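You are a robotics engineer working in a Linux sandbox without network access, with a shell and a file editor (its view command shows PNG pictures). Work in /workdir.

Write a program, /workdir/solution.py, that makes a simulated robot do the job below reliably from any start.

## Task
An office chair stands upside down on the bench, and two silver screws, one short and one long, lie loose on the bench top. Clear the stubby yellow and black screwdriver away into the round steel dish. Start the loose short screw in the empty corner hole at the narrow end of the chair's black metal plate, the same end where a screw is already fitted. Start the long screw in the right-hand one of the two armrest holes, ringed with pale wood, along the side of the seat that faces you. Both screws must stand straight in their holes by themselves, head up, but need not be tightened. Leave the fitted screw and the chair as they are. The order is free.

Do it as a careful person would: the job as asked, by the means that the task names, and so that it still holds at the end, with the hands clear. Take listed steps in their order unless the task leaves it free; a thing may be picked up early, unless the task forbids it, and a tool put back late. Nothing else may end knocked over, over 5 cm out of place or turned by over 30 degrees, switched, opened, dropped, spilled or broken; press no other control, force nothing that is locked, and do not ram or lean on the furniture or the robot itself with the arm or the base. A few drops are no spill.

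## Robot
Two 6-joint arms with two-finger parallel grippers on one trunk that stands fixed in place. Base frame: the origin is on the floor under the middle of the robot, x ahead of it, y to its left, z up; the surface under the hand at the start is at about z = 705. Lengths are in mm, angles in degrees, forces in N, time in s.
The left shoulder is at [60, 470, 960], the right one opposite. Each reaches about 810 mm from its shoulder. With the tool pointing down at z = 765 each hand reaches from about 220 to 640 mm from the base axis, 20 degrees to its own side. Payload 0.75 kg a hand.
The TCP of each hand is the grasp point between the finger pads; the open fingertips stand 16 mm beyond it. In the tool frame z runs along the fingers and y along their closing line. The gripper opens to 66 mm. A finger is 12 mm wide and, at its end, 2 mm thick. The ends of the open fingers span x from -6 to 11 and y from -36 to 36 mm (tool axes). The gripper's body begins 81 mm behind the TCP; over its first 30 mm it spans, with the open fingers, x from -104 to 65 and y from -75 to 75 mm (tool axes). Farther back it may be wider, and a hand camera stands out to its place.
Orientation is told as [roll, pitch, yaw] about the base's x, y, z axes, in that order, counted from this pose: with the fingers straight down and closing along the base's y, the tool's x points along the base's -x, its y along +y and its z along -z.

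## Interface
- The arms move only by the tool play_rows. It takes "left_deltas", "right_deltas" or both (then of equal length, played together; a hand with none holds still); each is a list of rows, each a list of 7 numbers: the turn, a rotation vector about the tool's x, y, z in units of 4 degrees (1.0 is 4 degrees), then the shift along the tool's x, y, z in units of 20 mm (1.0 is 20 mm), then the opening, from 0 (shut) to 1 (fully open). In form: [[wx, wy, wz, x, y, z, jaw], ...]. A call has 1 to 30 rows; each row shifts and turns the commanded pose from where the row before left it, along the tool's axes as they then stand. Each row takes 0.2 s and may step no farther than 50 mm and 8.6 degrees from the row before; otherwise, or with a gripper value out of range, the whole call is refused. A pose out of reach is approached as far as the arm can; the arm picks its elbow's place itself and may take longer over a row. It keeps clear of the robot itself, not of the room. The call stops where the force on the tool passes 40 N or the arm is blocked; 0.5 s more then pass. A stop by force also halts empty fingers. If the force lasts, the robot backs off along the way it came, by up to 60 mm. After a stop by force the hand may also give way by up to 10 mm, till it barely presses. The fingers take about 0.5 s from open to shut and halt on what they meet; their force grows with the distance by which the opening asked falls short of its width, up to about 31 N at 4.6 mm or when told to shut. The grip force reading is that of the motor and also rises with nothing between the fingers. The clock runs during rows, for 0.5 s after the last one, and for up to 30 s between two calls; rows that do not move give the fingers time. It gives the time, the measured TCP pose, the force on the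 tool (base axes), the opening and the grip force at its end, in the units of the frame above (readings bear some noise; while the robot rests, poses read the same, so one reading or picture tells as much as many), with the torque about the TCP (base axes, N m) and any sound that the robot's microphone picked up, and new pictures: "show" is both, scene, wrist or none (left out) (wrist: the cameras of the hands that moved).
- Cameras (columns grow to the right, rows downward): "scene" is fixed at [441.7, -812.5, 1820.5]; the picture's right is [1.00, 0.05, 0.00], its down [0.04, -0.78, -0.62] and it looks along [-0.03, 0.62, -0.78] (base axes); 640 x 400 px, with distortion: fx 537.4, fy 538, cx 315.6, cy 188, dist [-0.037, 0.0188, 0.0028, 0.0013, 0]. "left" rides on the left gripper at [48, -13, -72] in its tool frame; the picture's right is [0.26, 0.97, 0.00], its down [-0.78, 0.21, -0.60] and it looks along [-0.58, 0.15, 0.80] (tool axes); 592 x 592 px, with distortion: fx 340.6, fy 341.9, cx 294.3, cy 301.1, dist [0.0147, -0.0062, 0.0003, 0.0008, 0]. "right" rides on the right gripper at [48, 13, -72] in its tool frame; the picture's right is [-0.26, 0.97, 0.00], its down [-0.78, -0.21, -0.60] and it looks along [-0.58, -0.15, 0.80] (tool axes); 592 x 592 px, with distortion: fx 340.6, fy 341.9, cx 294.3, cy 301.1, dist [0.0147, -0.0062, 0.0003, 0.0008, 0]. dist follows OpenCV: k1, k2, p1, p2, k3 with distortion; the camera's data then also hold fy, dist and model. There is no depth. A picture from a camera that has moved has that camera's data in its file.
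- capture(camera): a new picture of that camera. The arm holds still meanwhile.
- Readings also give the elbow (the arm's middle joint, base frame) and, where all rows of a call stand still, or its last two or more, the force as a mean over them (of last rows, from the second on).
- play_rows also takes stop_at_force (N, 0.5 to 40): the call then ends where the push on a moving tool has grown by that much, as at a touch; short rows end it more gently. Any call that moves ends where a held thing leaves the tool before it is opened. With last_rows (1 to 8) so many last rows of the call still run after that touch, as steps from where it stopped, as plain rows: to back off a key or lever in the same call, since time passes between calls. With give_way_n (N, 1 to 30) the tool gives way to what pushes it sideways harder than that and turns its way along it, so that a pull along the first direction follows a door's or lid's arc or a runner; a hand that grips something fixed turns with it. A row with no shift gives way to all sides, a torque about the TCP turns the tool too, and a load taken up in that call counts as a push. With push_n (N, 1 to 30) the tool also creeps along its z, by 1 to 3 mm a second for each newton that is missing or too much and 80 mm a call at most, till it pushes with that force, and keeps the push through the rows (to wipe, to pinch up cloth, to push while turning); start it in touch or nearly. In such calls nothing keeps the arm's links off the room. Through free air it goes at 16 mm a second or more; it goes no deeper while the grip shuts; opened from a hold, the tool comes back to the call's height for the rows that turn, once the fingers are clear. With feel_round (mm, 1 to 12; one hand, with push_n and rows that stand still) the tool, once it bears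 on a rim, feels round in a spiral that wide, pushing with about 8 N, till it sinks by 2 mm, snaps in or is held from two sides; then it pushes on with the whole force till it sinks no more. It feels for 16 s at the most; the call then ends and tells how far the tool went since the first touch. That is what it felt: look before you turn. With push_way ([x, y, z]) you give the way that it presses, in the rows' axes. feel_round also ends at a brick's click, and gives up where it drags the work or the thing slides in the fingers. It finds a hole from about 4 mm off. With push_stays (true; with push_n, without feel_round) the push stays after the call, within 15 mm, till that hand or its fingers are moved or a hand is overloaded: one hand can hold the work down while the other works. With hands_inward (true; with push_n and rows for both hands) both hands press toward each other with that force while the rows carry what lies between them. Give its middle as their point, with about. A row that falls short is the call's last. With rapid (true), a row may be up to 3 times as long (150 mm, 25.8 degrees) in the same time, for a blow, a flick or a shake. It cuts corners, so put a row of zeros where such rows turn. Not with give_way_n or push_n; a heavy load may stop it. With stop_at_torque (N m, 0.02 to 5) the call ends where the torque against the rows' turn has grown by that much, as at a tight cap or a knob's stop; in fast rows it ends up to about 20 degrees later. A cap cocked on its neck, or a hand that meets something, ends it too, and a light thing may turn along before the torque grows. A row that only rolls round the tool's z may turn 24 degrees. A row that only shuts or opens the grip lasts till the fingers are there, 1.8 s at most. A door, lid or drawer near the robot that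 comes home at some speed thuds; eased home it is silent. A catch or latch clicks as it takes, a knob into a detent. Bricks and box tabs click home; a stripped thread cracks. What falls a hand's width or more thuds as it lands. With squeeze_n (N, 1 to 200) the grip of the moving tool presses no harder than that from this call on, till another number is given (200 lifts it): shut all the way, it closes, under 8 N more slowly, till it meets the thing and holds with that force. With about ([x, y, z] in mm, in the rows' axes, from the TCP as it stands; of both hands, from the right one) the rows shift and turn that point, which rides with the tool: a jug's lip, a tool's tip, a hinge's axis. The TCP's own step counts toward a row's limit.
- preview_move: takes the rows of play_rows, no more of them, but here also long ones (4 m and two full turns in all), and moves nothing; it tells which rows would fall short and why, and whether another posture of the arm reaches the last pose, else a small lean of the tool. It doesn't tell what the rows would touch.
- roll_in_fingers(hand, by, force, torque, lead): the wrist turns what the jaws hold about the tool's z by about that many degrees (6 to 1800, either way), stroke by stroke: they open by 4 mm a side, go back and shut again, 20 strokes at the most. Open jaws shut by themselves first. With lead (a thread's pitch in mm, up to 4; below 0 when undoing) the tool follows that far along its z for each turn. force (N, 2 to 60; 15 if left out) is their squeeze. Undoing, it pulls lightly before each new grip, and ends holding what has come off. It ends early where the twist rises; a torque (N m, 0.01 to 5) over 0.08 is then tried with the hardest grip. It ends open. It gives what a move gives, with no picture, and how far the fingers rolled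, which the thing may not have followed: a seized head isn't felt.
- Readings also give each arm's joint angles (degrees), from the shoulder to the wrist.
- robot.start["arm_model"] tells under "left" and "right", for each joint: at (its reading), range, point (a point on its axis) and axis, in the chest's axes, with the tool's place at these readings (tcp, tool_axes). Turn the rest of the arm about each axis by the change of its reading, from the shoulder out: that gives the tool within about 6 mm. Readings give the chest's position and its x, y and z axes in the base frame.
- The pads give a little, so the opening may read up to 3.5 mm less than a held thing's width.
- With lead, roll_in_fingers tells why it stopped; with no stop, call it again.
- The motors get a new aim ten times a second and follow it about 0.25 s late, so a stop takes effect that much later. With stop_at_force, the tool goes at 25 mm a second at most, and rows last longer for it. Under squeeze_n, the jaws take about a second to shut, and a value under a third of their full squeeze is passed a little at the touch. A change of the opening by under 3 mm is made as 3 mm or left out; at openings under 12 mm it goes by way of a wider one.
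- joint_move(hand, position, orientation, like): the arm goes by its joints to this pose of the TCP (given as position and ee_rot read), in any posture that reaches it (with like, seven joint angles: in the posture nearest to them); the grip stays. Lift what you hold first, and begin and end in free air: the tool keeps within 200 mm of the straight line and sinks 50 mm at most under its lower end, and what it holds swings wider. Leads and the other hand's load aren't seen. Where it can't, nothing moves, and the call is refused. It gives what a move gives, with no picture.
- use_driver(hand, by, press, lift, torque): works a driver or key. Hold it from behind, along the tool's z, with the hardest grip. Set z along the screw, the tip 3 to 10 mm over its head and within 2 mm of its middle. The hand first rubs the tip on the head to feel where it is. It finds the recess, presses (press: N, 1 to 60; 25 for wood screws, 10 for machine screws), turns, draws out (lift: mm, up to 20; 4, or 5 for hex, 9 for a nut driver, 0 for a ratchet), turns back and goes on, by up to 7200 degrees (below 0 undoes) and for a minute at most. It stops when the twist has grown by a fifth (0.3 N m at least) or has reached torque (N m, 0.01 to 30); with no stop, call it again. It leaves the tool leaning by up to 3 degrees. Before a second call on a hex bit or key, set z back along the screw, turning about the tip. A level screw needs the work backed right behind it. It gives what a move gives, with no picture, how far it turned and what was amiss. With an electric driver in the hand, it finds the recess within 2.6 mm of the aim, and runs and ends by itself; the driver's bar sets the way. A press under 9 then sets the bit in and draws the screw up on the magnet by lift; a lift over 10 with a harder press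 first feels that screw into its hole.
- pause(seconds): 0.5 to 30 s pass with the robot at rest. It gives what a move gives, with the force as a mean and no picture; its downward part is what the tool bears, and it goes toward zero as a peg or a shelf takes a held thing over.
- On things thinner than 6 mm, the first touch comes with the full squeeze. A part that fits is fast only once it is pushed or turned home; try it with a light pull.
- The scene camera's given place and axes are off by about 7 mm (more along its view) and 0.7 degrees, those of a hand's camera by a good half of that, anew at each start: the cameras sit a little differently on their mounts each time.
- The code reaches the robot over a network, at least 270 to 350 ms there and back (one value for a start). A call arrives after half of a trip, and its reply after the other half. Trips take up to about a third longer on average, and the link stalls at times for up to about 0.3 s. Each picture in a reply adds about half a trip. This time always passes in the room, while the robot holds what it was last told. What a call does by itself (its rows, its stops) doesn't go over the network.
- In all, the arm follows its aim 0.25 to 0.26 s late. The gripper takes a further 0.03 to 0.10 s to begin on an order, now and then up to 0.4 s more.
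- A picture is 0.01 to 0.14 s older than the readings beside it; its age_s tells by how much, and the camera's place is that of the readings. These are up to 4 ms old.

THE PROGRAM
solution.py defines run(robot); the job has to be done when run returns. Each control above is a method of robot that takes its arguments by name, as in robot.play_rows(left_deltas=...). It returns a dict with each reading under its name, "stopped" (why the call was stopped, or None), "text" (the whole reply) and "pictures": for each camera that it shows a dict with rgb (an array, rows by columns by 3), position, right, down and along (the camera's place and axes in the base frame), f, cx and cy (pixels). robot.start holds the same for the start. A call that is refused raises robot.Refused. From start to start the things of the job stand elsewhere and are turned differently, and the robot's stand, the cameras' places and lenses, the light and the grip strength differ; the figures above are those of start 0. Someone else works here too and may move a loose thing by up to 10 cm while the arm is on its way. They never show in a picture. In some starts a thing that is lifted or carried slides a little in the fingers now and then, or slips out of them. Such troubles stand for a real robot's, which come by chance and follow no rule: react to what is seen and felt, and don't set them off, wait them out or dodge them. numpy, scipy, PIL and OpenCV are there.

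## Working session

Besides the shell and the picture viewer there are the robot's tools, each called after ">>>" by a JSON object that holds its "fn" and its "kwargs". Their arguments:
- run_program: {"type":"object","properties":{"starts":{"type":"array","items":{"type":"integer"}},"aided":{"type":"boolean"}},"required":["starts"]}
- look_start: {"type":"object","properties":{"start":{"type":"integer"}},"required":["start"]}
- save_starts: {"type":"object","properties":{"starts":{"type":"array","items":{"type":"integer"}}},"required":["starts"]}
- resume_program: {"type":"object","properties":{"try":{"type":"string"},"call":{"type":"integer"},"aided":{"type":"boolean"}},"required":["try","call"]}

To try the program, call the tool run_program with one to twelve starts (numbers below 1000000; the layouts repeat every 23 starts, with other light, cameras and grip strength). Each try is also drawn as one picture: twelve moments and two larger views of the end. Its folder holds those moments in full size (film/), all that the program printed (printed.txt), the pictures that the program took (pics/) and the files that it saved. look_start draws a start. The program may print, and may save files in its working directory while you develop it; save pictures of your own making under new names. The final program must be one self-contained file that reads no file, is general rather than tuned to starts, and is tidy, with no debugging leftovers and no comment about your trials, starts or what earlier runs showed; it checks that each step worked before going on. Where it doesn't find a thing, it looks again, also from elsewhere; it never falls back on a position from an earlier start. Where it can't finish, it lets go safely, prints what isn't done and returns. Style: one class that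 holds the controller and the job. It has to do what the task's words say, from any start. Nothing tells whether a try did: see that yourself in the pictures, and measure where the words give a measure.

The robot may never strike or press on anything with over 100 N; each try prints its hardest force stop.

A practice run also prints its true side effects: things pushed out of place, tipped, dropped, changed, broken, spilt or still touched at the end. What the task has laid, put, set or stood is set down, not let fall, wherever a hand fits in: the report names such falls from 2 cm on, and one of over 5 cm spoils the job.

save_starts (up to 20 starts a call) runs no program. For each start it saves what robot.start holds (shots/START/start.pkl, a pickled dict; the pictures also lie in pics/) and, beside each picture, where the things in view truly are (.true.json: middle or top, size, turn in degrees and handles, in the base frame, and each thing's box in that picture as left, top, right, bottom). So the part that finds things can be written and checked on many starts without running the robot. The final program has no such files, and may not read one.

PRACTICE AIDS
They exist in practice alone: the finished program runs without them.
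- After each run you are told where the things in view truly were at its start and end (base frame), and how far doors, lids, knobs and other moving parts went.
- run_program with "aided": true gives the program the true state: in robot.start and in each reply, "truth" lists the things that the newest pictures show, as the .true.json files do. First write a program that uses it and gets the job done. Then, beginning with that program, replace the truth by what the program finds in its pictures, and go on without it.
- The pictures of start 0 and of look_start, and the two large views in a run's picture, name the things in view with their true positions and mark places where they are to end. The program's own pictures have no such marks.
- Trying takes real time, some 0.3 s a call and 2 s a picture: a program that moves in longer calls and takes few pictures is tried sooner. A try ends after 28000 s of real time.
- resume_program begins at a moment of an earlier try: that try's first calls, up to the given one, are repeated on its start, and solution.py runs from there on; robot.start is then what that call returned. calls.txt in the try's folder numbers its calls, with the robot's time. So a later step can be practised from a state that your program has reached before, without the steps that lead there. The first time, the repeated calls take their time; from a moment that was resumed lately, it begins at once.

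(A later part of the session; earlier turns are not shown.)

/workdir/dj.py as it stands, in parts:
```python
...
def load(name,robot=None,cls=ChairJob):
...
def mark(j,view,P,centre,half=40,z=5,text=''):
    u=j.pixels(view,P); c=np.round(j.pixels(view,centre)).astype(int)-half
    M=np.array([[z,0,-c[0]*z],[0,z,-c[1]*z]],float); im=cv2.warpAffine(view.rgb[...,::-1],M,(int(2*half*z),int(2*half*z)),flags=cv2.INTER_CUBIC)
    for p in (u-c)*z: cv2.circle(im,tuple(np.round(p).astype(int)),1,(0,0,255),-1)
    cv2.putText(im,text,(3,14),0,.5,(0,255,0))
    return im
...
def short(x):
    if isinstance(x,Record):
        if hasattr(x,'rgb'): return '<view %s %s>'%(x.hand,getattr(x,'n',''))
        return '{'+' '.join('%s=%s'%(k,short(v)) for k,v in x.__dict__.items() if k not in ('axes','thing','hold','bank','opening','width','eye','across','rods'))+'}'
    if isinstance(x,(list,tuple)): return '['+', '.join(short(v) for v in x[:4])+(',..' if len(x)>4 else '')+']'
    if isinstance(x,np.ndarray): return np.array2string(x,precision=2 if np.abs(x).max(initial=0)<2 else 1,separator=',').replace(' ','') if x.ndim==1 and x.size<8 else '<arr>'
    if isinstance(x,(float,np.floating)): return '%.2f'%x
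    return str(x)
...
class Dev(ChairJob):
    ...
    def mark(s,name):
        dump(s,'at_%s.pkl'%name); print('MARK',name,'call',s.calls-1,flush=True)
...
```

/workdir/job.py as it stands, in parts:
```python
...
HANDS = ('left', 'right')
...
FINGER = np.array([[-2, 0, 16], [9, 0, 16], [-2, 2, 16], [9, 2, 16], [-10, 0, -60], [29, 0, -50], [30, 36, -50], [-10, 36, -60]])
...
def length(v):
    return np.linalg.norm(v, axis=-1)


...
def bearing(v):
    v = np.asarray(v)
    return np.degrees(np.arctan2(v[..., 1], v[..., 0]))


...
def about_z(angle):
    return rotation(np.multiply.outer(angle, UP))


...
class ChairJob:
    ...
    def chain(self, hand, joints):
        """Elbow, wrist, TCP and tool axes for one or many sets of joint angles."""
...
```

```bash
cd /workdir && cat > t46.py <<'E'
from dj import *
rows=[]
for st in ('26','25','32','28'):
    j=load('runs/055_start%s/state.pkl'%st)
    for hand in HANDS:
        print(st,hand,short(j.arms[hand].errors[:6]),short(j.arms[hand].errors[6:]))
        vs=[v for v in j.all if v.hand==hand and 25<v.width<35]
        for v in (vs[1:2]+vs[-1:] if vs else []):
            p,R=j.chain(hand,v.joints+j.arms[hand].errors[:6])[2:]
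            P=np.array([p+R@((c+[0,v.width/2,0])*[1,s,1]) for s in (1,-1) for c in FINGER[:4]])
            rows.append(mark(j,v,P,p+R@[3,0,12],80,1.875,'%s %s %d'%(st,hand,v.n)))
rows+=[rows[0]*0]*(-len(rows)%4)
cv2.imwrite('v.png',np.vstack([np.hstack(rows[i:i+4]) for i in range(0,len(rows),4)]))
E
python3 t46.py
```

```text
26 left [-0.9,0.3,-0.2,1.2,1.,-2.3] [-3.,-6.2,1.,-0.,-0.3,0.2]
26 right [0.63,-0.23,0.03,-1.26,-0.02,-0.71] [-3.,-1.3,-3.9,-0.8,0.2,-0.]
25 left [0.12,-0.45,0.38,0.54,-1.07,0.56] [-2.1,0.4,8.2,0.2,0.3,-0.]
25 right [-1.4,-0.4,0.4,2.9,0.3,3.5] [1.,-0.5,7.7,0.1,-0.,0.3]
32 left [1.8,-0.3,0.9,-4.3,-1.9,0.2] [2.3,-1.1,6.6,0.2,-0.,-0.]
32 right [-0.8,-0.2,0.3,0.8,1.6,2.4] [-3.8,0.6,-7.3,-0.2,0.3,0.2]
28 left [1.,0.,-0.5,-0.2,-2.6,-1.7] [1.7,-6.,-3.2,-0.2,0.,0.1]
28 right [-1.5,-0.3,0.,1.3,1.2,4.2] [-1.9,1.6,2.7,-0.5,0.1,0.3]
```

View /workdir/v.png

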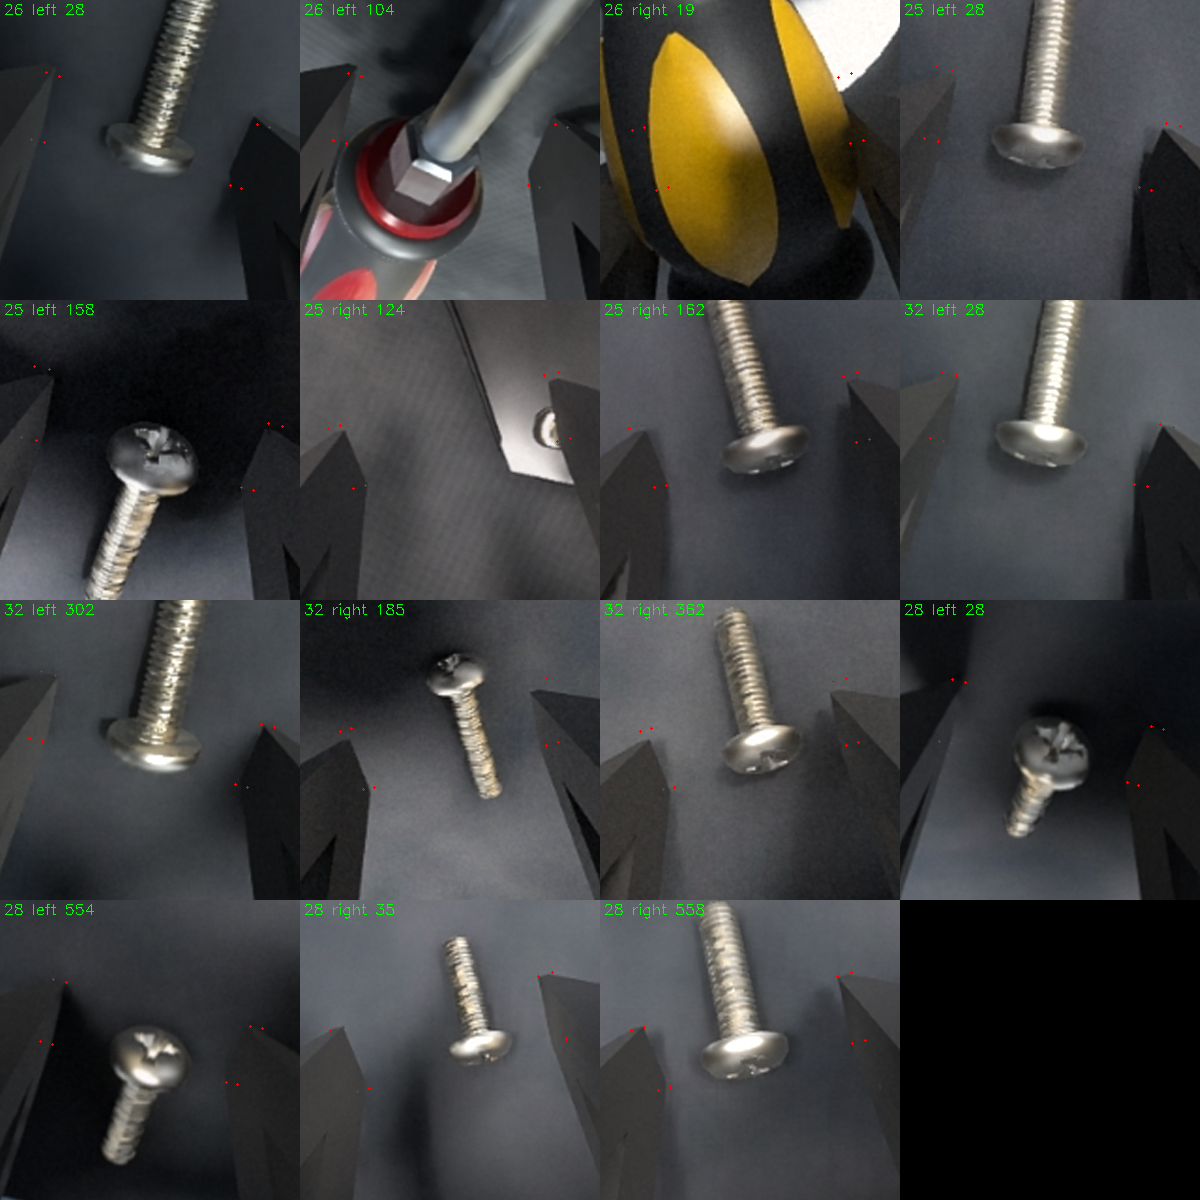

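```bash
cd /workdir && cat > t47.py <<'E'
import re,sys,numpy as np
from dj import *
run=sys.argv[1]; lo,hi=int(sys.argv[2]),int(sys.argv[3]); j=load(run+'/state.pkl'); st={c:(p,R,tip) for c,h,o,(p,R),tip,f in j.steps}
num=lambda s:np.array(eval(s)); call=0; hole=None; out=''
for l in open(run+'/log.txt'):
    m=re.search(r'@(\d+)',l); call=int(m.group(1)) if m else call
    if not lo<=call<=hi: continue
    l=l.strip()
    if l.startswith('>set_in'): out+='\n'+l
    if l.startswith('HOLD'): w=l.split(); out+='\n tip %s t%s'%(w[1],w[5] if len(w)>5 else '?')
    if l.startswith('find_hole') and 'place' in l: hole=num(re.search(r'place=(\[.*?\])',l).group(1)); out+=' hole %s %s'%(short(hole),re.search(r'score=([\d.]+)',l).group(1))
    if l.startswith('sink') and hole is not None and call in st:
        m=re.findall(r'\[[-\d.,]+\]',l); R=st[call][1]; B=about_z(bearing(R[:,2]))
        if len(m)>1 and length(num(m[0])-hole)<20: out+=' aim %s end %s @%d'%(short(np.round((num(m[0])-hole)@B,1)+0),short(np.round((num(m[1])-hole)@B,1)),call)
    if l.startswith('set_in') or l.startswith('TRUTH'): out+='\n'+l
print(out)
E
python3 t47.py runs/055_start28 700 2950 | cut -c1-150
```

```text
>set_in  @706
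 tip [27.,-3.,32.3] t5 hole [395.5,-206.,785.5] 0.44
 tip [26.9,-3.,32.4] t2 hole [395.3,-205.8,785.5] 0.35 aim [-7.,0.6,0.] end [-8.3,-0.1,1.3] @755
 tip [26.7,-3.,32.7] t1 hole [386.6,-199.4,786.8] 0.37 aim [0.,0.,0.] end [-0.8,-1.2,-2.] @779 aim [-1.4,-1.6,-5.] end [0.5,-1.5,-5.4] @797
set_in = True @797 194s
TRUTH [('long screw', [385.0, -195.0, 797.0], 3)]
TRUTH [('long screw', [389.0, -195.0, 796.0], 14)]
TRUTH [('long screw', [325.0, 103.0, 710.0], 84)]
>set_in  @924
 tip [26.2,-0.7,32.7] t1 hole [393.4,-206.4,786.8] 0.40 aim [-6.9,0.,0.] end [-6.1,-0.8,-0.3] @960
 tip [27.4,-0.6,31.3] t3 hole [395.3,-200.2,786.5] 0.36 aim [0.,0.,0.] end [-0.1,1.3,0.1] @1014
 tip [27.5,-0.7,31.1] t0
 tip [27.4,-0.8,31.3] t1 hole [402.1,-207.4,786.5] 0.32 aim [-0.7,0.,0.] end [-0.3,-0.3,0.3] @1078
 tip [27.6,-0.8,31.] t1 hole [402.1,-206.8,786.5] 0.37 aim [0.7,0.1,0.] end [3.3,1.1,0.2] @1120
 tip [27.6,-0.9,31.] t1 hole [392.7,-205.8,786.5] 0.38 aim [-7.,0.1,0.] end [-6.3,-0.9,-0.1] @1154
 tip [27.9,-0.9,30.6] t2 hole [395.2,-200.7,786.4] 0.34 aim [0.,0.,0.] end [1.3,-0.1,0.] @1198
 tip [27.9,-0.9,30.5] t1 hole [403.,-206.9,786.4] 0.31 aim [0.,0.5,0.] end [1.,0.9,0.8] @1230
 tip [28.7,-0.6,29.5] t2 hole [402.6,-206.7,786.4] 0.53 aim [0.,-0.6,0.] end [0.7,0.1,0.9] @1259
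 tip [29.,-0.5,29.1] t3 hole [402.4,-206.9,786.4] 0.52 aim [-1.3,-0.1,0.] end [-1.5,-0.7,0.8] @1285
 tip [28.9,-0.5,29.2] t5 hole [402.4,-206.7,786.4] 0.47 aim [1.3,0.,0.] end [2.3,-0.2,0.7] @1317
 tip [28.9,-0.3,29.1] t4 hole [402.4,-206.9,786.4] 0.47 aim [-0.6,-0.5,0.] end [1.,1.,0.6] @1341
 tip [29.1,-0.5,28.9] t4 hole [403.,-206.7,786.4] 0.41 aim [0.6,0.4,0.] end [1.6,-0.1,0.7] @1373
set_in = False @1375 899s
TRUTH [('long screw', [323.0, 107.0, 710.0], 84)]
>set_in  @1447
 tip [25.5,-0.6,31.8] t2 hole [395.4,-200.5,786.4] 0.37 aim [-7.,-0.1,0.] end [-6.3,-1.,0.8] @1477
 tip [25.8,-0.6,31.4] t1 hole [400.9,-208.,787.2] 0.30 aim [0.,0.,0.] end [0.8,0.7,-0.2] @1520
 tip [25.4,-0.,31.9] t3 hole [400.7,-207.8,787.2] 0.45 aim [-0.7,-0.1,0.] end [-0.4,-0.3,-0.1] @1547
 tip [25.2,0.1,32.1] t2 hole [393.7,-201.2,787.2] 0.48 aim [0.7,-0.1,0.] end [1.7,0.8,-0.1] @1567
 tip [25.4,0.3,32.] t1 hole [392.5,-206.2,787.2] 0.37 aim [-7.,-0.2,0.] end [-5.7,-2.,-0.4] @1608
 tip [25.5,0.6,31.7] t1 hole [394.5,-200.,786.8] 0.38 aim [0.,0.,0.] end [0.1,-0.2,0.3] @1641
 tip [25.6,0.6,31.7] t1 hole [386.3,-199.8,786.8] 0.32 aim [0.,0.6,0.] end [2.4,3.9,0.2] @1657
 tip [25.,0.6,32.4] t2 hole [393.1,-206.2,786.8] 0.37 aim [0.,-0.6,0.] end [0.5,-0.2,0.] @1694
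 tip [25.1,0.6,32.3] t1 hole [394.7,-200.4,786.8] 0.35 aim [-1.3,0.,0.] end [-0.6,0.3,0.] @1729
 tip [25.1,0.7,32.2] t1
 tip [25.2,0.8,32.1] t1
 tip [25.2,0.7,32.1] t1
 tip [26.2,1.1,31.] t2
 tip [27.3,1.3,29.5] t1
 tip [27.3,1.3,29.5] t2 hole [401.3,-207.8,786.8] 0.32 aim [1.2,0.1,0.] end [2.4,0.7,1.2] @1808
 tip [27.3,1.4,29.5] t2 hole [402.1,-207.4,786.8] 0.38 aim [-0.6,-0.5,0.] end [-0.5,0.2,1.2] @1836
 tip [27.3,1.4,29.4] t1 hole [403.5,-209.,786.8] 0.37 aim [0.6,0.5,0.] end [1.1,0.5,1.1] @1865
set_in = False @1867 889s
TRUTH [('long screw', [323.0, 112.0, 710.0], 84)]
>set_in  @1936
 tip [26.3,-5.1,30.8] t10
 tip [26.2,-5.,31.] t1
 tip [26.3,-5.2,30.8] t4
 tip [26.2,-7.,30.4] t4
 tip [26.3,-7.,30.3] t1
 tip [26.4,-7.,30.2] t2
 tip [26.4,-7.1,30.1] t2
 tip [26.2,-7.2,30.4] t2
 tip [26.2,-7.3,30.3] t1
 tip [26.3,-7.3,30.2] t2
 tip [26.2,-7.4,30.3] t2
 tip [26.2,-7.4,30.3] t2
 tip [26.3,-7.5,30.1] t2
 tip [26.,-10.5,29.] t7
set_in = False @2040 223s
TRUTH [('long screw', [318.0, 112.0, 710.0], 84)]
>set_in  @2188
 tip [28.1,-0.6,33.6] t1
 tip [28.1,-0.6,33.7] t1
 tip [28.1,-0.6,33.6] t1
 tip [28.,-0.6,33.7] t1
 tip [28.1,-0.7,33.6] t1
 tip [28.1,-0.6,33.6] t1
 tip [28.,-0.6,33.7] t1
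 tip [28.4,-0.4,33.3] t3
 tip [28.4,-0.3,33.3] t4
 tip [28.4,-0.4,33.3] t4
 tip [28.4,-0.4,33.3] t4
 tip [28.4,-0.4,33.3] t4
 tip [28.4,-0.4,33.2] t4
 tip [28.5,-0.3,33.2] t4
 tip [28.4,-0.4,33.3] t4
 tip [28.4,-0.3,33.3] t4
 tip [28.6,-0.2,33.] t5
 tip [28.7,-0.2,32.9] t6
set_in = False @2314 298s
TRUTH [('long screw', [311.0, 96.0, 710.0], 84)]
>set_in  @2410
 tip [27.3,-4.9,31.2] t9
 tip [27.3,-4.9,31.3] t1
 tip [27.2,-4.9,31.3] t1
 tip [27.3,-5.,31.2] t1
 tip [27.2,-5.,31.3] t1
 tip [27.2,-5.,31.4] t1
 tip [27.1,-5.,31.4] t1
 tip [26.9,-5.1,31.6] t1
 tip [27.1,-5.1,31.4] t1
 tip [27.1,-5.1,31.5] t1
 tip [27.1,-5.1,31.4] t1
 tip [27.1,-5.2,31.4] t1
 tip [27.,-5.2,31.5] t1
 tip [27.1,-5.2,31.4] t1
 tip [27.,-5.2,31.5] t1
 tip [27.1,-5.3,31.4] t1
 tip [27.,-5.3,31.5] t1
 tip [27.1,-5.4,31.3] t1
set_in = False @2542 310s
TRUTH [('long screw', [308.0, 96.0, 710.0], 84)]
>set_in  @2606
 tip [27.2,-0.3,32.7] t8
 tip [27.2,-0.3,32.7] t8
 tip [27.2,-0.3,32.6] t8
 tip [27.2,-0.3,32.7] t8
 tip [27.2,-0.2,32.7] t8
 tip [27.2,-0.3,32.6] t8
 tip [27.2,-0.4,32.6] t8
 tip [27.4,-0.2,32.4] t12
 tip [27.5,-0.2,32.3] t12
 tip [27.5,-0.2,32.3] t12
 tip [27.5,-0.2,32.3] t12
 tip [27.6,-0.2,32.2] t13
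 tip [27.5,-0.2,32.4] t13
 tip [27.5,-0.2,32.3] t12
 tip [27.5,-0.2,32.3] t12
 tip [27.6,-0.2,32.2] t12
 tip [27.2,-0.2,32.6] t16
 tip [27.2,-0.1,32.7] t15
set_in = False @2732 277s
TRUTH [('long screw', [303.0, 100.0, 710.0], 84)]
>set_in  @2810
 tip [26.8,-5.,31.] t9
 tip [26.7,-4.9,31.1] t1 hole [402.1,-207.6,786.8] 0.30 aim [-7.,0.9,0.] end [-7.5,0.4,1.9] @2849
 tip [26.7,-5.,31.1] t1 hole [399.1,-207.3,788.7] 0.35 aim [0.,0.,0.] end [-0.1,-0.2,-1.1] @2880
 tip [26.6,-5.2,31.1] t1 hole [391.9,-201.5,788.7] 0.39 aim [-0.7,0.1,0.] end [0.9,3.3,-1.7] @2907
 tip [26.,-6.5,31.5] t3 hole [384.1,-199.9,788.7] 0.32 aim [0.7,-0.1,0.] end [0.4,-1.,-2.1] @2926 aim [-0.4,-1.9,-5.] end [-0.1,-1.1,-6.] @2948
set_in = True @2948 291s
TRUTH [('long screw', [384.0, -196.0, 802.0], 2)]
```

```bash
cd /workdir; ls; wc -l parts/*.py; cat parts/00_head.py parts/10_kin.py parts/20_motion.py
```

```text
__pycache__
core.py
crop.py
dev
dj.py
dv.py
dx.py
e1.py
ed.py
fing.pkl
full.py
job.py
lg.sh
lib.py
m.png
m2.png
m_left.png
m_right.png
m_scene.png
mk.sh
mont.py
o.txt
parts
parts_v1
parts_v46
parts_watch
pics
plot.py
runs
shots
si.sh
sm.sh
solution.py
start0
t0.py
t1.py
t10.py
t11.py
t12.py
t13.py
t14.py
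t15.py
t16.py
t17.py
t18.py
t19.py
t2.py
t20.py
t21.py
t22.py
t23.py
t24.py
t25.py
t26.py
t27.py
t28.py
t29.py
t3.py
t30.py
t31.py
t32.py
t33.py
t34.py
t35.py
t36.py
t4.py
t40.py
t41.py
t42.py
t43.py
t44.py
t45.py
t46.py
t47.py
t5.py
t6.py
t7.py
t8.py
t9.py
tab.py
tr.py
v.png
v2.png
x_watch.py
  158 parts/00_head.py
   61 parts/10_kin.py
  112 parts/20_motion.py
  130 parts/30_plan.py
  120 parts/40_cam.py
  282 parts/50_find.py
  260 parts/60_steps.py
  231 parts/70_screws.py
 1354 total
"""Puts the stubby screwdriver into the dish and starts two screws in an upturned office chair.

Lengths are in mm and angles in degrees. A pose is a place and a matrix whose columns are the tool's axes.
"""
from itertools import product
from types import SimpleNamespace as Record

import cv2
import numpy as np
from scipy import ndimage
from scipy.optimize import least_squares
from scipy.spatial.transform import Rotation

HANDS = ('left', 'right')
OTHER = {'left': 'right', 'right': 'left'}
JOINTS = [0, 1, 3, 4, 5, 6]                  # the readings that belong to real joints
UP = np.array([0., 0., 1.])
TOOL_DOWN = np.diag([-1., 1., -1.])          # the tool's axes at roll = pitch = yaw = 0
FULL_OPENING = 66.
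SLAB_FRONT, SLAB_TOP = 165., 835.            # the plate that carries the robot's shoulders
BENCH_HEIGHT = 705.                          # as told; measured before anything is touched
HEADROOM = 45.                               # kept over the bench and the seat while travelling
LEVEL_DOUBT = 12.                            # how far from its expected height a top may be felt
FINE_STEP = .8                               # by which a held screw is lowered
RISE = 85.                                   # from how high a hand comes straight down on its work

# Balls that cover a hand, as x, y, z (tool axes) and radius.
HAND_BALLS = np.array([[0, 0, -150, 42], [0, 45, -97, 30], [0, -45, -97, 30], [30, 0, -97, 35], [-40, 0, -105, 35],
                       [-78, 0, -92, 36], [48, 0, -72, 22], [0, 28, -55, 24], [0, -28, -55, 24], [0, 0, -15, 18]], float)
# Corners of a finger, with y counted from its pad.
FINGER = np.array([[-2, 0, 16], [9, 0, 16], [-2, 2, 16], [9, 2, 16], [-10, 0, -60], [29, 0, -50], [30, 36, -50], [-10, 36, -60]])
FINGER_END = FINGER[:2].mean(0)

# The chair's build, in its own axes: the origin is the foot of its column on the upturned face of the seat,
# x runs across the seat away from the robot and y toward the plate's narrow end.
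SEAT_THICKNESS = 80.
SEAT_MIDDLE, SEAT_HALF_SIDE = np.array([0, 25.]), np.array([250, 235.])
ARMREST_HOLES = np.array([[-190, -38, 0], [-172, 92, 0], [178, 88, 0], [190, -38, 0.]])    # the near right one first
PLATE_HOLE = np.array([-59, 107, 3.])
BLACK_SPOTS = np.array([[-20, -30, 0], [-15, 10, 0], [20, -60, 0], [-60, -90, 0], [-252, -90, 0], [-243, 20, 0.]])
CLOTH_SPOTS = np.array([[-90, 0, 0], [-130, 90, 0], [-150, -130, 0], [0, -155, 0], [-150, 25, 0.]])
HANDY_SPOTS = np.array(list(product((-150, -130, -110), (0, 25, 50, 75), [0.])))    # bare cloth to lay a screw on
# Rods that cover its housing, knob and column, and one leg of the star with its castor: both ends and a radius.
CHAIR_RODS = np.array([[0, -50, 10, 0, 45, 10, 42], [0, -64, 22, 0, -82, 90, 32], [0, 0, 0, 0, 0, 330, 30.]])
LEG_RODS = np.array([[0, 0, 305, 300, 0, 343, 12], [295, 0, 360, 295, 0, 392, 22.]])
LEG_BERTH = 18.                              # added to the legs' radii, as their place is known only roughly

SCREW_LENGTHS = {'short screw': 26., 'long screw': 34.}
HOLES = {'short screw': PLATE_HOLE, 'long screw': ARMREST_HOLES[0]}
PLATE_THICKNESS, SLOT_RADIUS, SLOT_STRETCH = 3., 4., 3.
BORE_RADIUS, NUT_RADIUS, BORE_DEPTH, BORE_TURN = 3.5, 5.3, 5., -12.
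SLANT = 34.                                  # a screw is taken with the fingers leaning this far toward its tip
REST_LEAN = 3.5                              # at this angle a screw is left to rest on the wall of its hole
MOST_SWING = 14.                             # a screw that has swung this far in the fingers is taken anew
MOST_LEAN = 6.5                              # a screw that leans by more than this is started anew
# Where a screw's tip is tried, as offsets from the hole's seen middle: away from the camera, and sideways.
# None stands for a touch beside the hole.
AIMS = [None, (0, 0), (-.7, 0), (.7, 0), None, (0, 0), (0, .6), (0, -.6), (-1.3, 0), (1.3, 0), (-.6, -.5), (.6, .5)]
SHANK_RADIUS, HEAD_RADIUS, HEAD_HEIGHT = 3., 6.5, 4.
HANDLE_RADIUS, BELLY = 15.5, 20.             # the screwdriver's handle is thickest this far behind its middle
DISH_RADIUS, DISH_HEIGHT, FLOOR_RADIUS, DISH_FLOOR = 69., 26., 56.5, 5.

# Postures to look round from: the wrist's place, and the tool's azimuth, tilt and roll.
OUTLOOKS = [((140, 210, 1240), 50, 10), ((140, 210, 1240), 22, 12), ((140, 210, 1240), -5, 8), ((200, 210, 1120), 20, 10, -40),
            ((190, 210, 1020), 10, 35, -90), ((190, 210, 1020), 25, 40)]
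MORE_OUTLOOKS = [((150, 300, 1240), 40, 12), ((150, 130, 1240), 5, 12), ((150, 130, 1240), 65, 12), ((180, 210, 1100), -15, 20)]


def unit(v):
    v = np.asarray(v, float)
    return v / np.linalg.norm(v, axis=-1, keepdims=True)


def length(v):
    return np.linalg.norm(v, axis=-1)


def wrap(angle):
    return (np.asarray(angle) + 180) % 360 - 180


def bearing(v):
    v = np.asarray(v)
    return np.degrees(np.arctan2(v[..., 1], v[..., 0]))


def rotation(vector):
    return Rotation.from_rotvec(vector, degrees=True).as_matrix()


def rotation_vector(matrix):
    return Rotation.from_matrix(matrix).as_rotvec(degrees=True)


def about_x(angle):
    return rotation(np.multiply.outer(angle, [1., 0., 0.]))


def about_y(angle):
    return rotation(np.multiply.outer(angle, [0., 1., 0.]))


def about_z(angle):
    return rotation(np.multiply.outer(angle, UP))


def heading(angle):
    return about_z(angle)[..., 0]


def leaning(azimuth, tilt, roll=0.):
    """Tool axes for fingers that lean from straight down toward an azimuth; at roll 0 the camera trails."""
    return about_z(azimuth) @ about_y(180 - np.asarray(tilt)) @ about_z(roll)


def combinations(*choices):
    """One array per list of choices, together holding every combination."""
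    return np.array(list(product(*choices)), float).T


def disc_mean(picture, outer, inner=0.):
    """The mean round every pixel over a disc or a ring; the radii are in pixels."""
    distance = np.hypot(*np.ogrid[-int(outer) - 1:int(outer) + 2, -int(outer) - 1:int(outer) + 2])
    weights = np.clip(outer + .5 - distance, 0, 1) * (np.clip(distance - inner + .5, 0, 1) if inner else 1)
    return cv2.filter2D(picture, -1, weights / weights.sum())


def peak(scores):
    return np.unravel_index(np.argmax(scores), scores.shape)


def sample(picture, spots):
    """A picture's values at (column, row) spots, blended between its pixels."""
    return ndimage.map_coordinates(picture, [spots[..., 1], spots[..., 0]], order=1, mode='nearest')


class ChairJob:
    """The controller of both arms, and the job."""

    def __init__(self, robot):
        self.robot = robot
        self.random = np.random.default_rng(0)
        self.sift = cv2.SIFT_create(1200, contrastThreshold=.015)
        self.arms = {hand: self.build_arm(hand) for hand in HANDS}
        self.views, self.matches = [], []
        self.bench = BENCH_HEIGHT
        self.chair = self.bare_bench = None
        self.last_seen = {}                  # where the loose things were, by name
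        self.holes = {}
        self.obstacles = {}                  # upright cylinders to keep clear of, by name: the middle of the top and a radius
        self.taken_from = None               # the pose in which the thing in the hand was picked up
        self.take_readings(robot.start)
        for hand, arm in self.arms.items():
            picture = robot.start['pictures'][hand]
            place, axes = self.pose(hand)
            arm.camera_place = (picture['position'] - place) @ axes
            arm.camera_axes = rotation(rotation_vector(axes.T @ np.c_[picture['right'], picture['down'], picture['along']]))

    # ------------------------------------------------------------------ kinematics

    def build_arm(self, hand):
        start = self.robot.start
        model = start['arm_model'][hand]
        points = np.array(model['point'])
        upper = points[3] - points[1]
        azimuth = -np.sign(points[1, 1]) * model['at'][0]
        return Record(sign=-np.sign(points[1, 1]), shoulder=start['chest position'] + points[1],
                      upper=length(upper), fore=length(points[5] - points[3]), hand=length(model['tcp'] - points[5]),
                      bend=np.degrees(np.arctan2(upper @ heading(azimuth), upper[2])) - model['at'][1],
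                      limits=np.array(model['range'])[JOINTS].T,
                      errors=np.zeros(12),            # of the six joint readings, the camera's place and its axes
                      command=np.array(start[hand + '_joint angles'])[JOINTS] - [0, .5, 0, 0, 0, 0],
                      jaw=1., joints=None)

    def chain(self, hand, joints):
        """Elbow, wrist, TCP and tool axes for one or many sets of joint angles."""
        arm, q = self.arms[hand], np.asarray(joints, float).T
        plane = about_z(arm.sign * q[0])
        elbow = arm.shoulder + (plane @ about_y(q[1] + arm.bend))[..., 2] * arm.upper
        forearm = plane @ about_y(q[1] + q[2])
        wrist = elbow + forearm[..., 2] * arm.fore
        axes = forearm @ about_z(arm.sign * q[3]) @ about_y(q[4]) @ about_z(arm.sign * q[5])
        return elbow, wrist, wrist + axes[..., 2] * arm.hand, axes

    def joints_for(self, hand, place, axes):
        """Joint angles for one or many poses; a pose out of reach gives a stretched elbow."""
        arm = self.arms[hand]
        wrist = place - axes[..., 2] * arm.hand - arm.shoulder
        span, a, b = length(wrist), arm.upper, arm.fore
        elbow, rise, inner = np.degrees(np.arccos(np.clip(
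            [(span ** 2 - a * a - b * b) / (2 * a * b), wrist[..., 2] / span, (span ** 2 + a * a - b * b) / (2 * a * span)],
            -1, 1)))
        rest = (about_z(bearing(wrist)) @ about_y(rise - inner + elbow)).swapaxes(-1, -2) @ axes
        return np.stack([arm.sign * bearing(wrist), rise - inner - arm.bend, elbow + arm.bend,
                         arm.sign * bearing(rest[..., 2]), np.degrees(np.arccos(np.clip(rest[..., 2, 2], -1, 1))),
                         arm.sign * bearing(rest[..., 2, :] * [-1, 1, 0])], axis=-1)

    def take_readings(self, reply):
        """Keeps a reply; the joint angles are refined by the pose, which is told more finely."""
        self.reply = reply
        for hand, arm in self.arms.items():
            told = np.array(reply[hand + '_joint angles'])[JOINTS]
            axes = Rotation.from_euler('xyz', reply[hand + '_ee_rot'], degrees=True).as_matrix() @ TOOL_DOWN
            fine = self.joints_for(hand, np.array(reply[hand + '_position']), axes)
            arm.joints = fine if np.abs(fine - told).max() < .5 else told

    def joints(self, hand):
        return self.arms[hand].joints + self.arms[hand].errors[:6]

    def pose(self, hand):
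        return self.chain(hand, self.joints(hand))[2:]

    def where(self, hand, point):
        place, axes = self.pose(hand)
        return place + axes @ point

    def width(self, hand):
        return self.reply[hand + '_width']

    # ------------------------------------------------------------------ moving

    def play(self, hand, rows, **options):
        """Plays rows of any number; tells whether all of them ran."""
        for first in range(0, len(rows), 30):
            self.take_readings(self.robot.play_rows(**{hand + '_deltas': rows[first:first + 30]}, **options))
            if self.reply['stopped']:
                self.arms[hand].command = self.arms[hand].joints
                return False
        return True

    def still_row(self, hand):
        return [0.] * 6 + [self.arms[hand].jaw]

    def rows_between(self, hand, start, goal):
        """The rows that take the command straight from one posture to another."""
        (place, next_place), (axes, next_axes) = self.chain(hand, np.array([start, goal]))[2:]
        turn, shift = rotation_vector(axes.T @ next_axes), next_place - place
        count = int(max(length(shift) / 48, length(turn) / 8.4)) + 1
        return [np.r_[turn / count / 4, shift @ axes @ rotation(turn * part / count) / count / 20, self.arms[hand].jaw].tolist()
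                for part in range(count)]

    def slack(self, hand, joints):
        """How far the command has to be behind or ahead of each joint before friction and weight let it move."""
        reach = length((self.chain(hand, joints)[1] - self.arms[hand].shoulder)[:2])
        return np.array([-.15, -1.3 - reach / 700, -.5, -.1, -.3, -.1]), np.array([.15, .5, .4, .1, .2, .1])

    def follow(self, hand, path):
        """Moves through a list of joint angles, leading each joint by its slack; tells whether the arm arrived."""
        arm = self.arms[hand]
        begin = last = arm.joints
        lead, rows = arm.command - arm.joints, []
        for joints in np.asarray(path) - arm.errors[:6]:
            behind, ahead = self.slack(hand, joints)
            command = last + lead
            lead = np.where(joints - last > .03, ahead, np.where(joints - last < -.03, behind, lead))
            rows += self.rows_between(hand, command, joints + lead)
            last = joints
        if not self.play(hand, rows + [self.still_row(hand)]):
            return False
        left_over = np.clip(last + lead - arm.joints, *self.slack(hand, arm.joints))
        arm.command = arm.joints + np.where(np.abs(arm.joints - begin) > .2, lead, left_over)
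        return np.abs(arm.joints - last).max() < 4

    def line_to(self, hand, place, axes=None, step=20.):
        """Moves straight to a pose, by so many mm a row."""
        start, start_axes = self.pose(hand)
        turn = np.zeros(3) if axes is None else rotation_vector(start_axes.T @ axes)
        count = int(max(length(place - start) / step, length(turn) / 5)) + 1
        parts = np.arange(1, count + 1)[:, None] / count
        path = self.joints_for(hand, start + (place - start) * parts, start_axes @ rotation(turn * parts))
        return self.follow(hand, path)

    def nudge(self, hand, offset, point, slacken=False):
        """Moves a point of the tool a little, sideways by the wrist and up or down by the shoulder; the other joints go slack.

        The arm ignores a very small change of its aim, so the rows go by way of a slightly higher one.
        """
        arm, fine = self.arms[hand], np.eye(6)[[1, 3, 4, 5]] / 100
        places, axes = self.chain(hand, self.joints(hand) + np.r_[np.zeros((1, 6)), fine])[2:]
        shifts = (places + axes @ point)[1:] - self.where(hand, point)
        effect = np.c_[shifts[1:, :2], rotation_vector(axes[2:] @ axes[0].T) / 10]
        behind, ahead = arm.joints + self.slack(hand, arm.joints)
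        aim = np.r_[arm.command[0], behind[1] if offset[2] > 0 else max(arm.command[1], ahead[1] - .3), arm.command[2:]]
        if slacken:
            aim[[0, 2]] = arm.joints[[0, 2]]
        aim += np.r_[offset[2] / shifts[0, 2], np.linalg.lstsq(effect.T, np.r_[offset[:2], 0, 0, 0])[0]] @ fine
        higher = aim + 3 / shifts[0, 2] * fine[0]
        rows = self.rows_between(hand, arm.command, higher) + self.rows_between(hand, higher, aim)
        arm.command = aim
        return self.play(hand, rows)

    def lift(self, hand, height):
        return self.line_to(hand, self.pose(hand)[0] + height * UP, step=12)

    def sink(self, hand, place, doubt, point, leeway, step):
        """Lowers a point of the tool on a place till the tool bears on something, at most by the doubt under the place.

        Every new aim shakes the hand a little, so none is given while the shoulder is creeping down of itself and
        the point is bound to land within the leeway. Returns where the point has come to rest, or None if stopped.
        """
        heights, lowest, pressed = [np.inf] * 2, np.inf, 0.
        for count in range(90):
            spot = self.where(hand, point)
            reach = spot - self.arms[hand].shoulder
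            height, way = spot[2] - place[2], np.cross(np.cross(UP, reach), reach)
            heights.append(height)
            if not lowest - .3 < height < lowest + .8:
                lowest, pressed = height, 0.
            if height < -doubt or pressed > (3 if height < doubt else 8):
                break
            miss = (place - spot + way * height / way[2])[:2]
            astray = height > 1 and length(miss) > leeway + height / 20 and pressed < 1.5
            down = step * (height > 5 or heights[-3] - height < step / 2)
            pressed += down
            if not (astray or down):
                self.play(hand, [self.still_row(hand)])
            elif not self.nudge(hand, np.r_[.8 * miss * astray, -down], point, count == 0):
                return None
        return self.where(hand, point)

    def come_down(self, hand, place, axes, doubt, point=np.zeros(3), leeway=1., step=1.5):
        """Goes to just above a place, and sinks from there."""
        arrived = self.line_to(hand, place + (doubt + 5) * UP - axes @ point, axes, step=10)
        return self.sink(hand, place, doubt, point, leeway, step) if arrived else None

    def set_jaws(self, hand, opening):
        """Opens or shuts the fingers and returns the opening at which they have come to rest."""
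        self.arms[hand].jaw = float(opening / FULL_OPENING)
        self.play(hand, [self.still_row(hand)] * 4)
        return self.width(hand)
```

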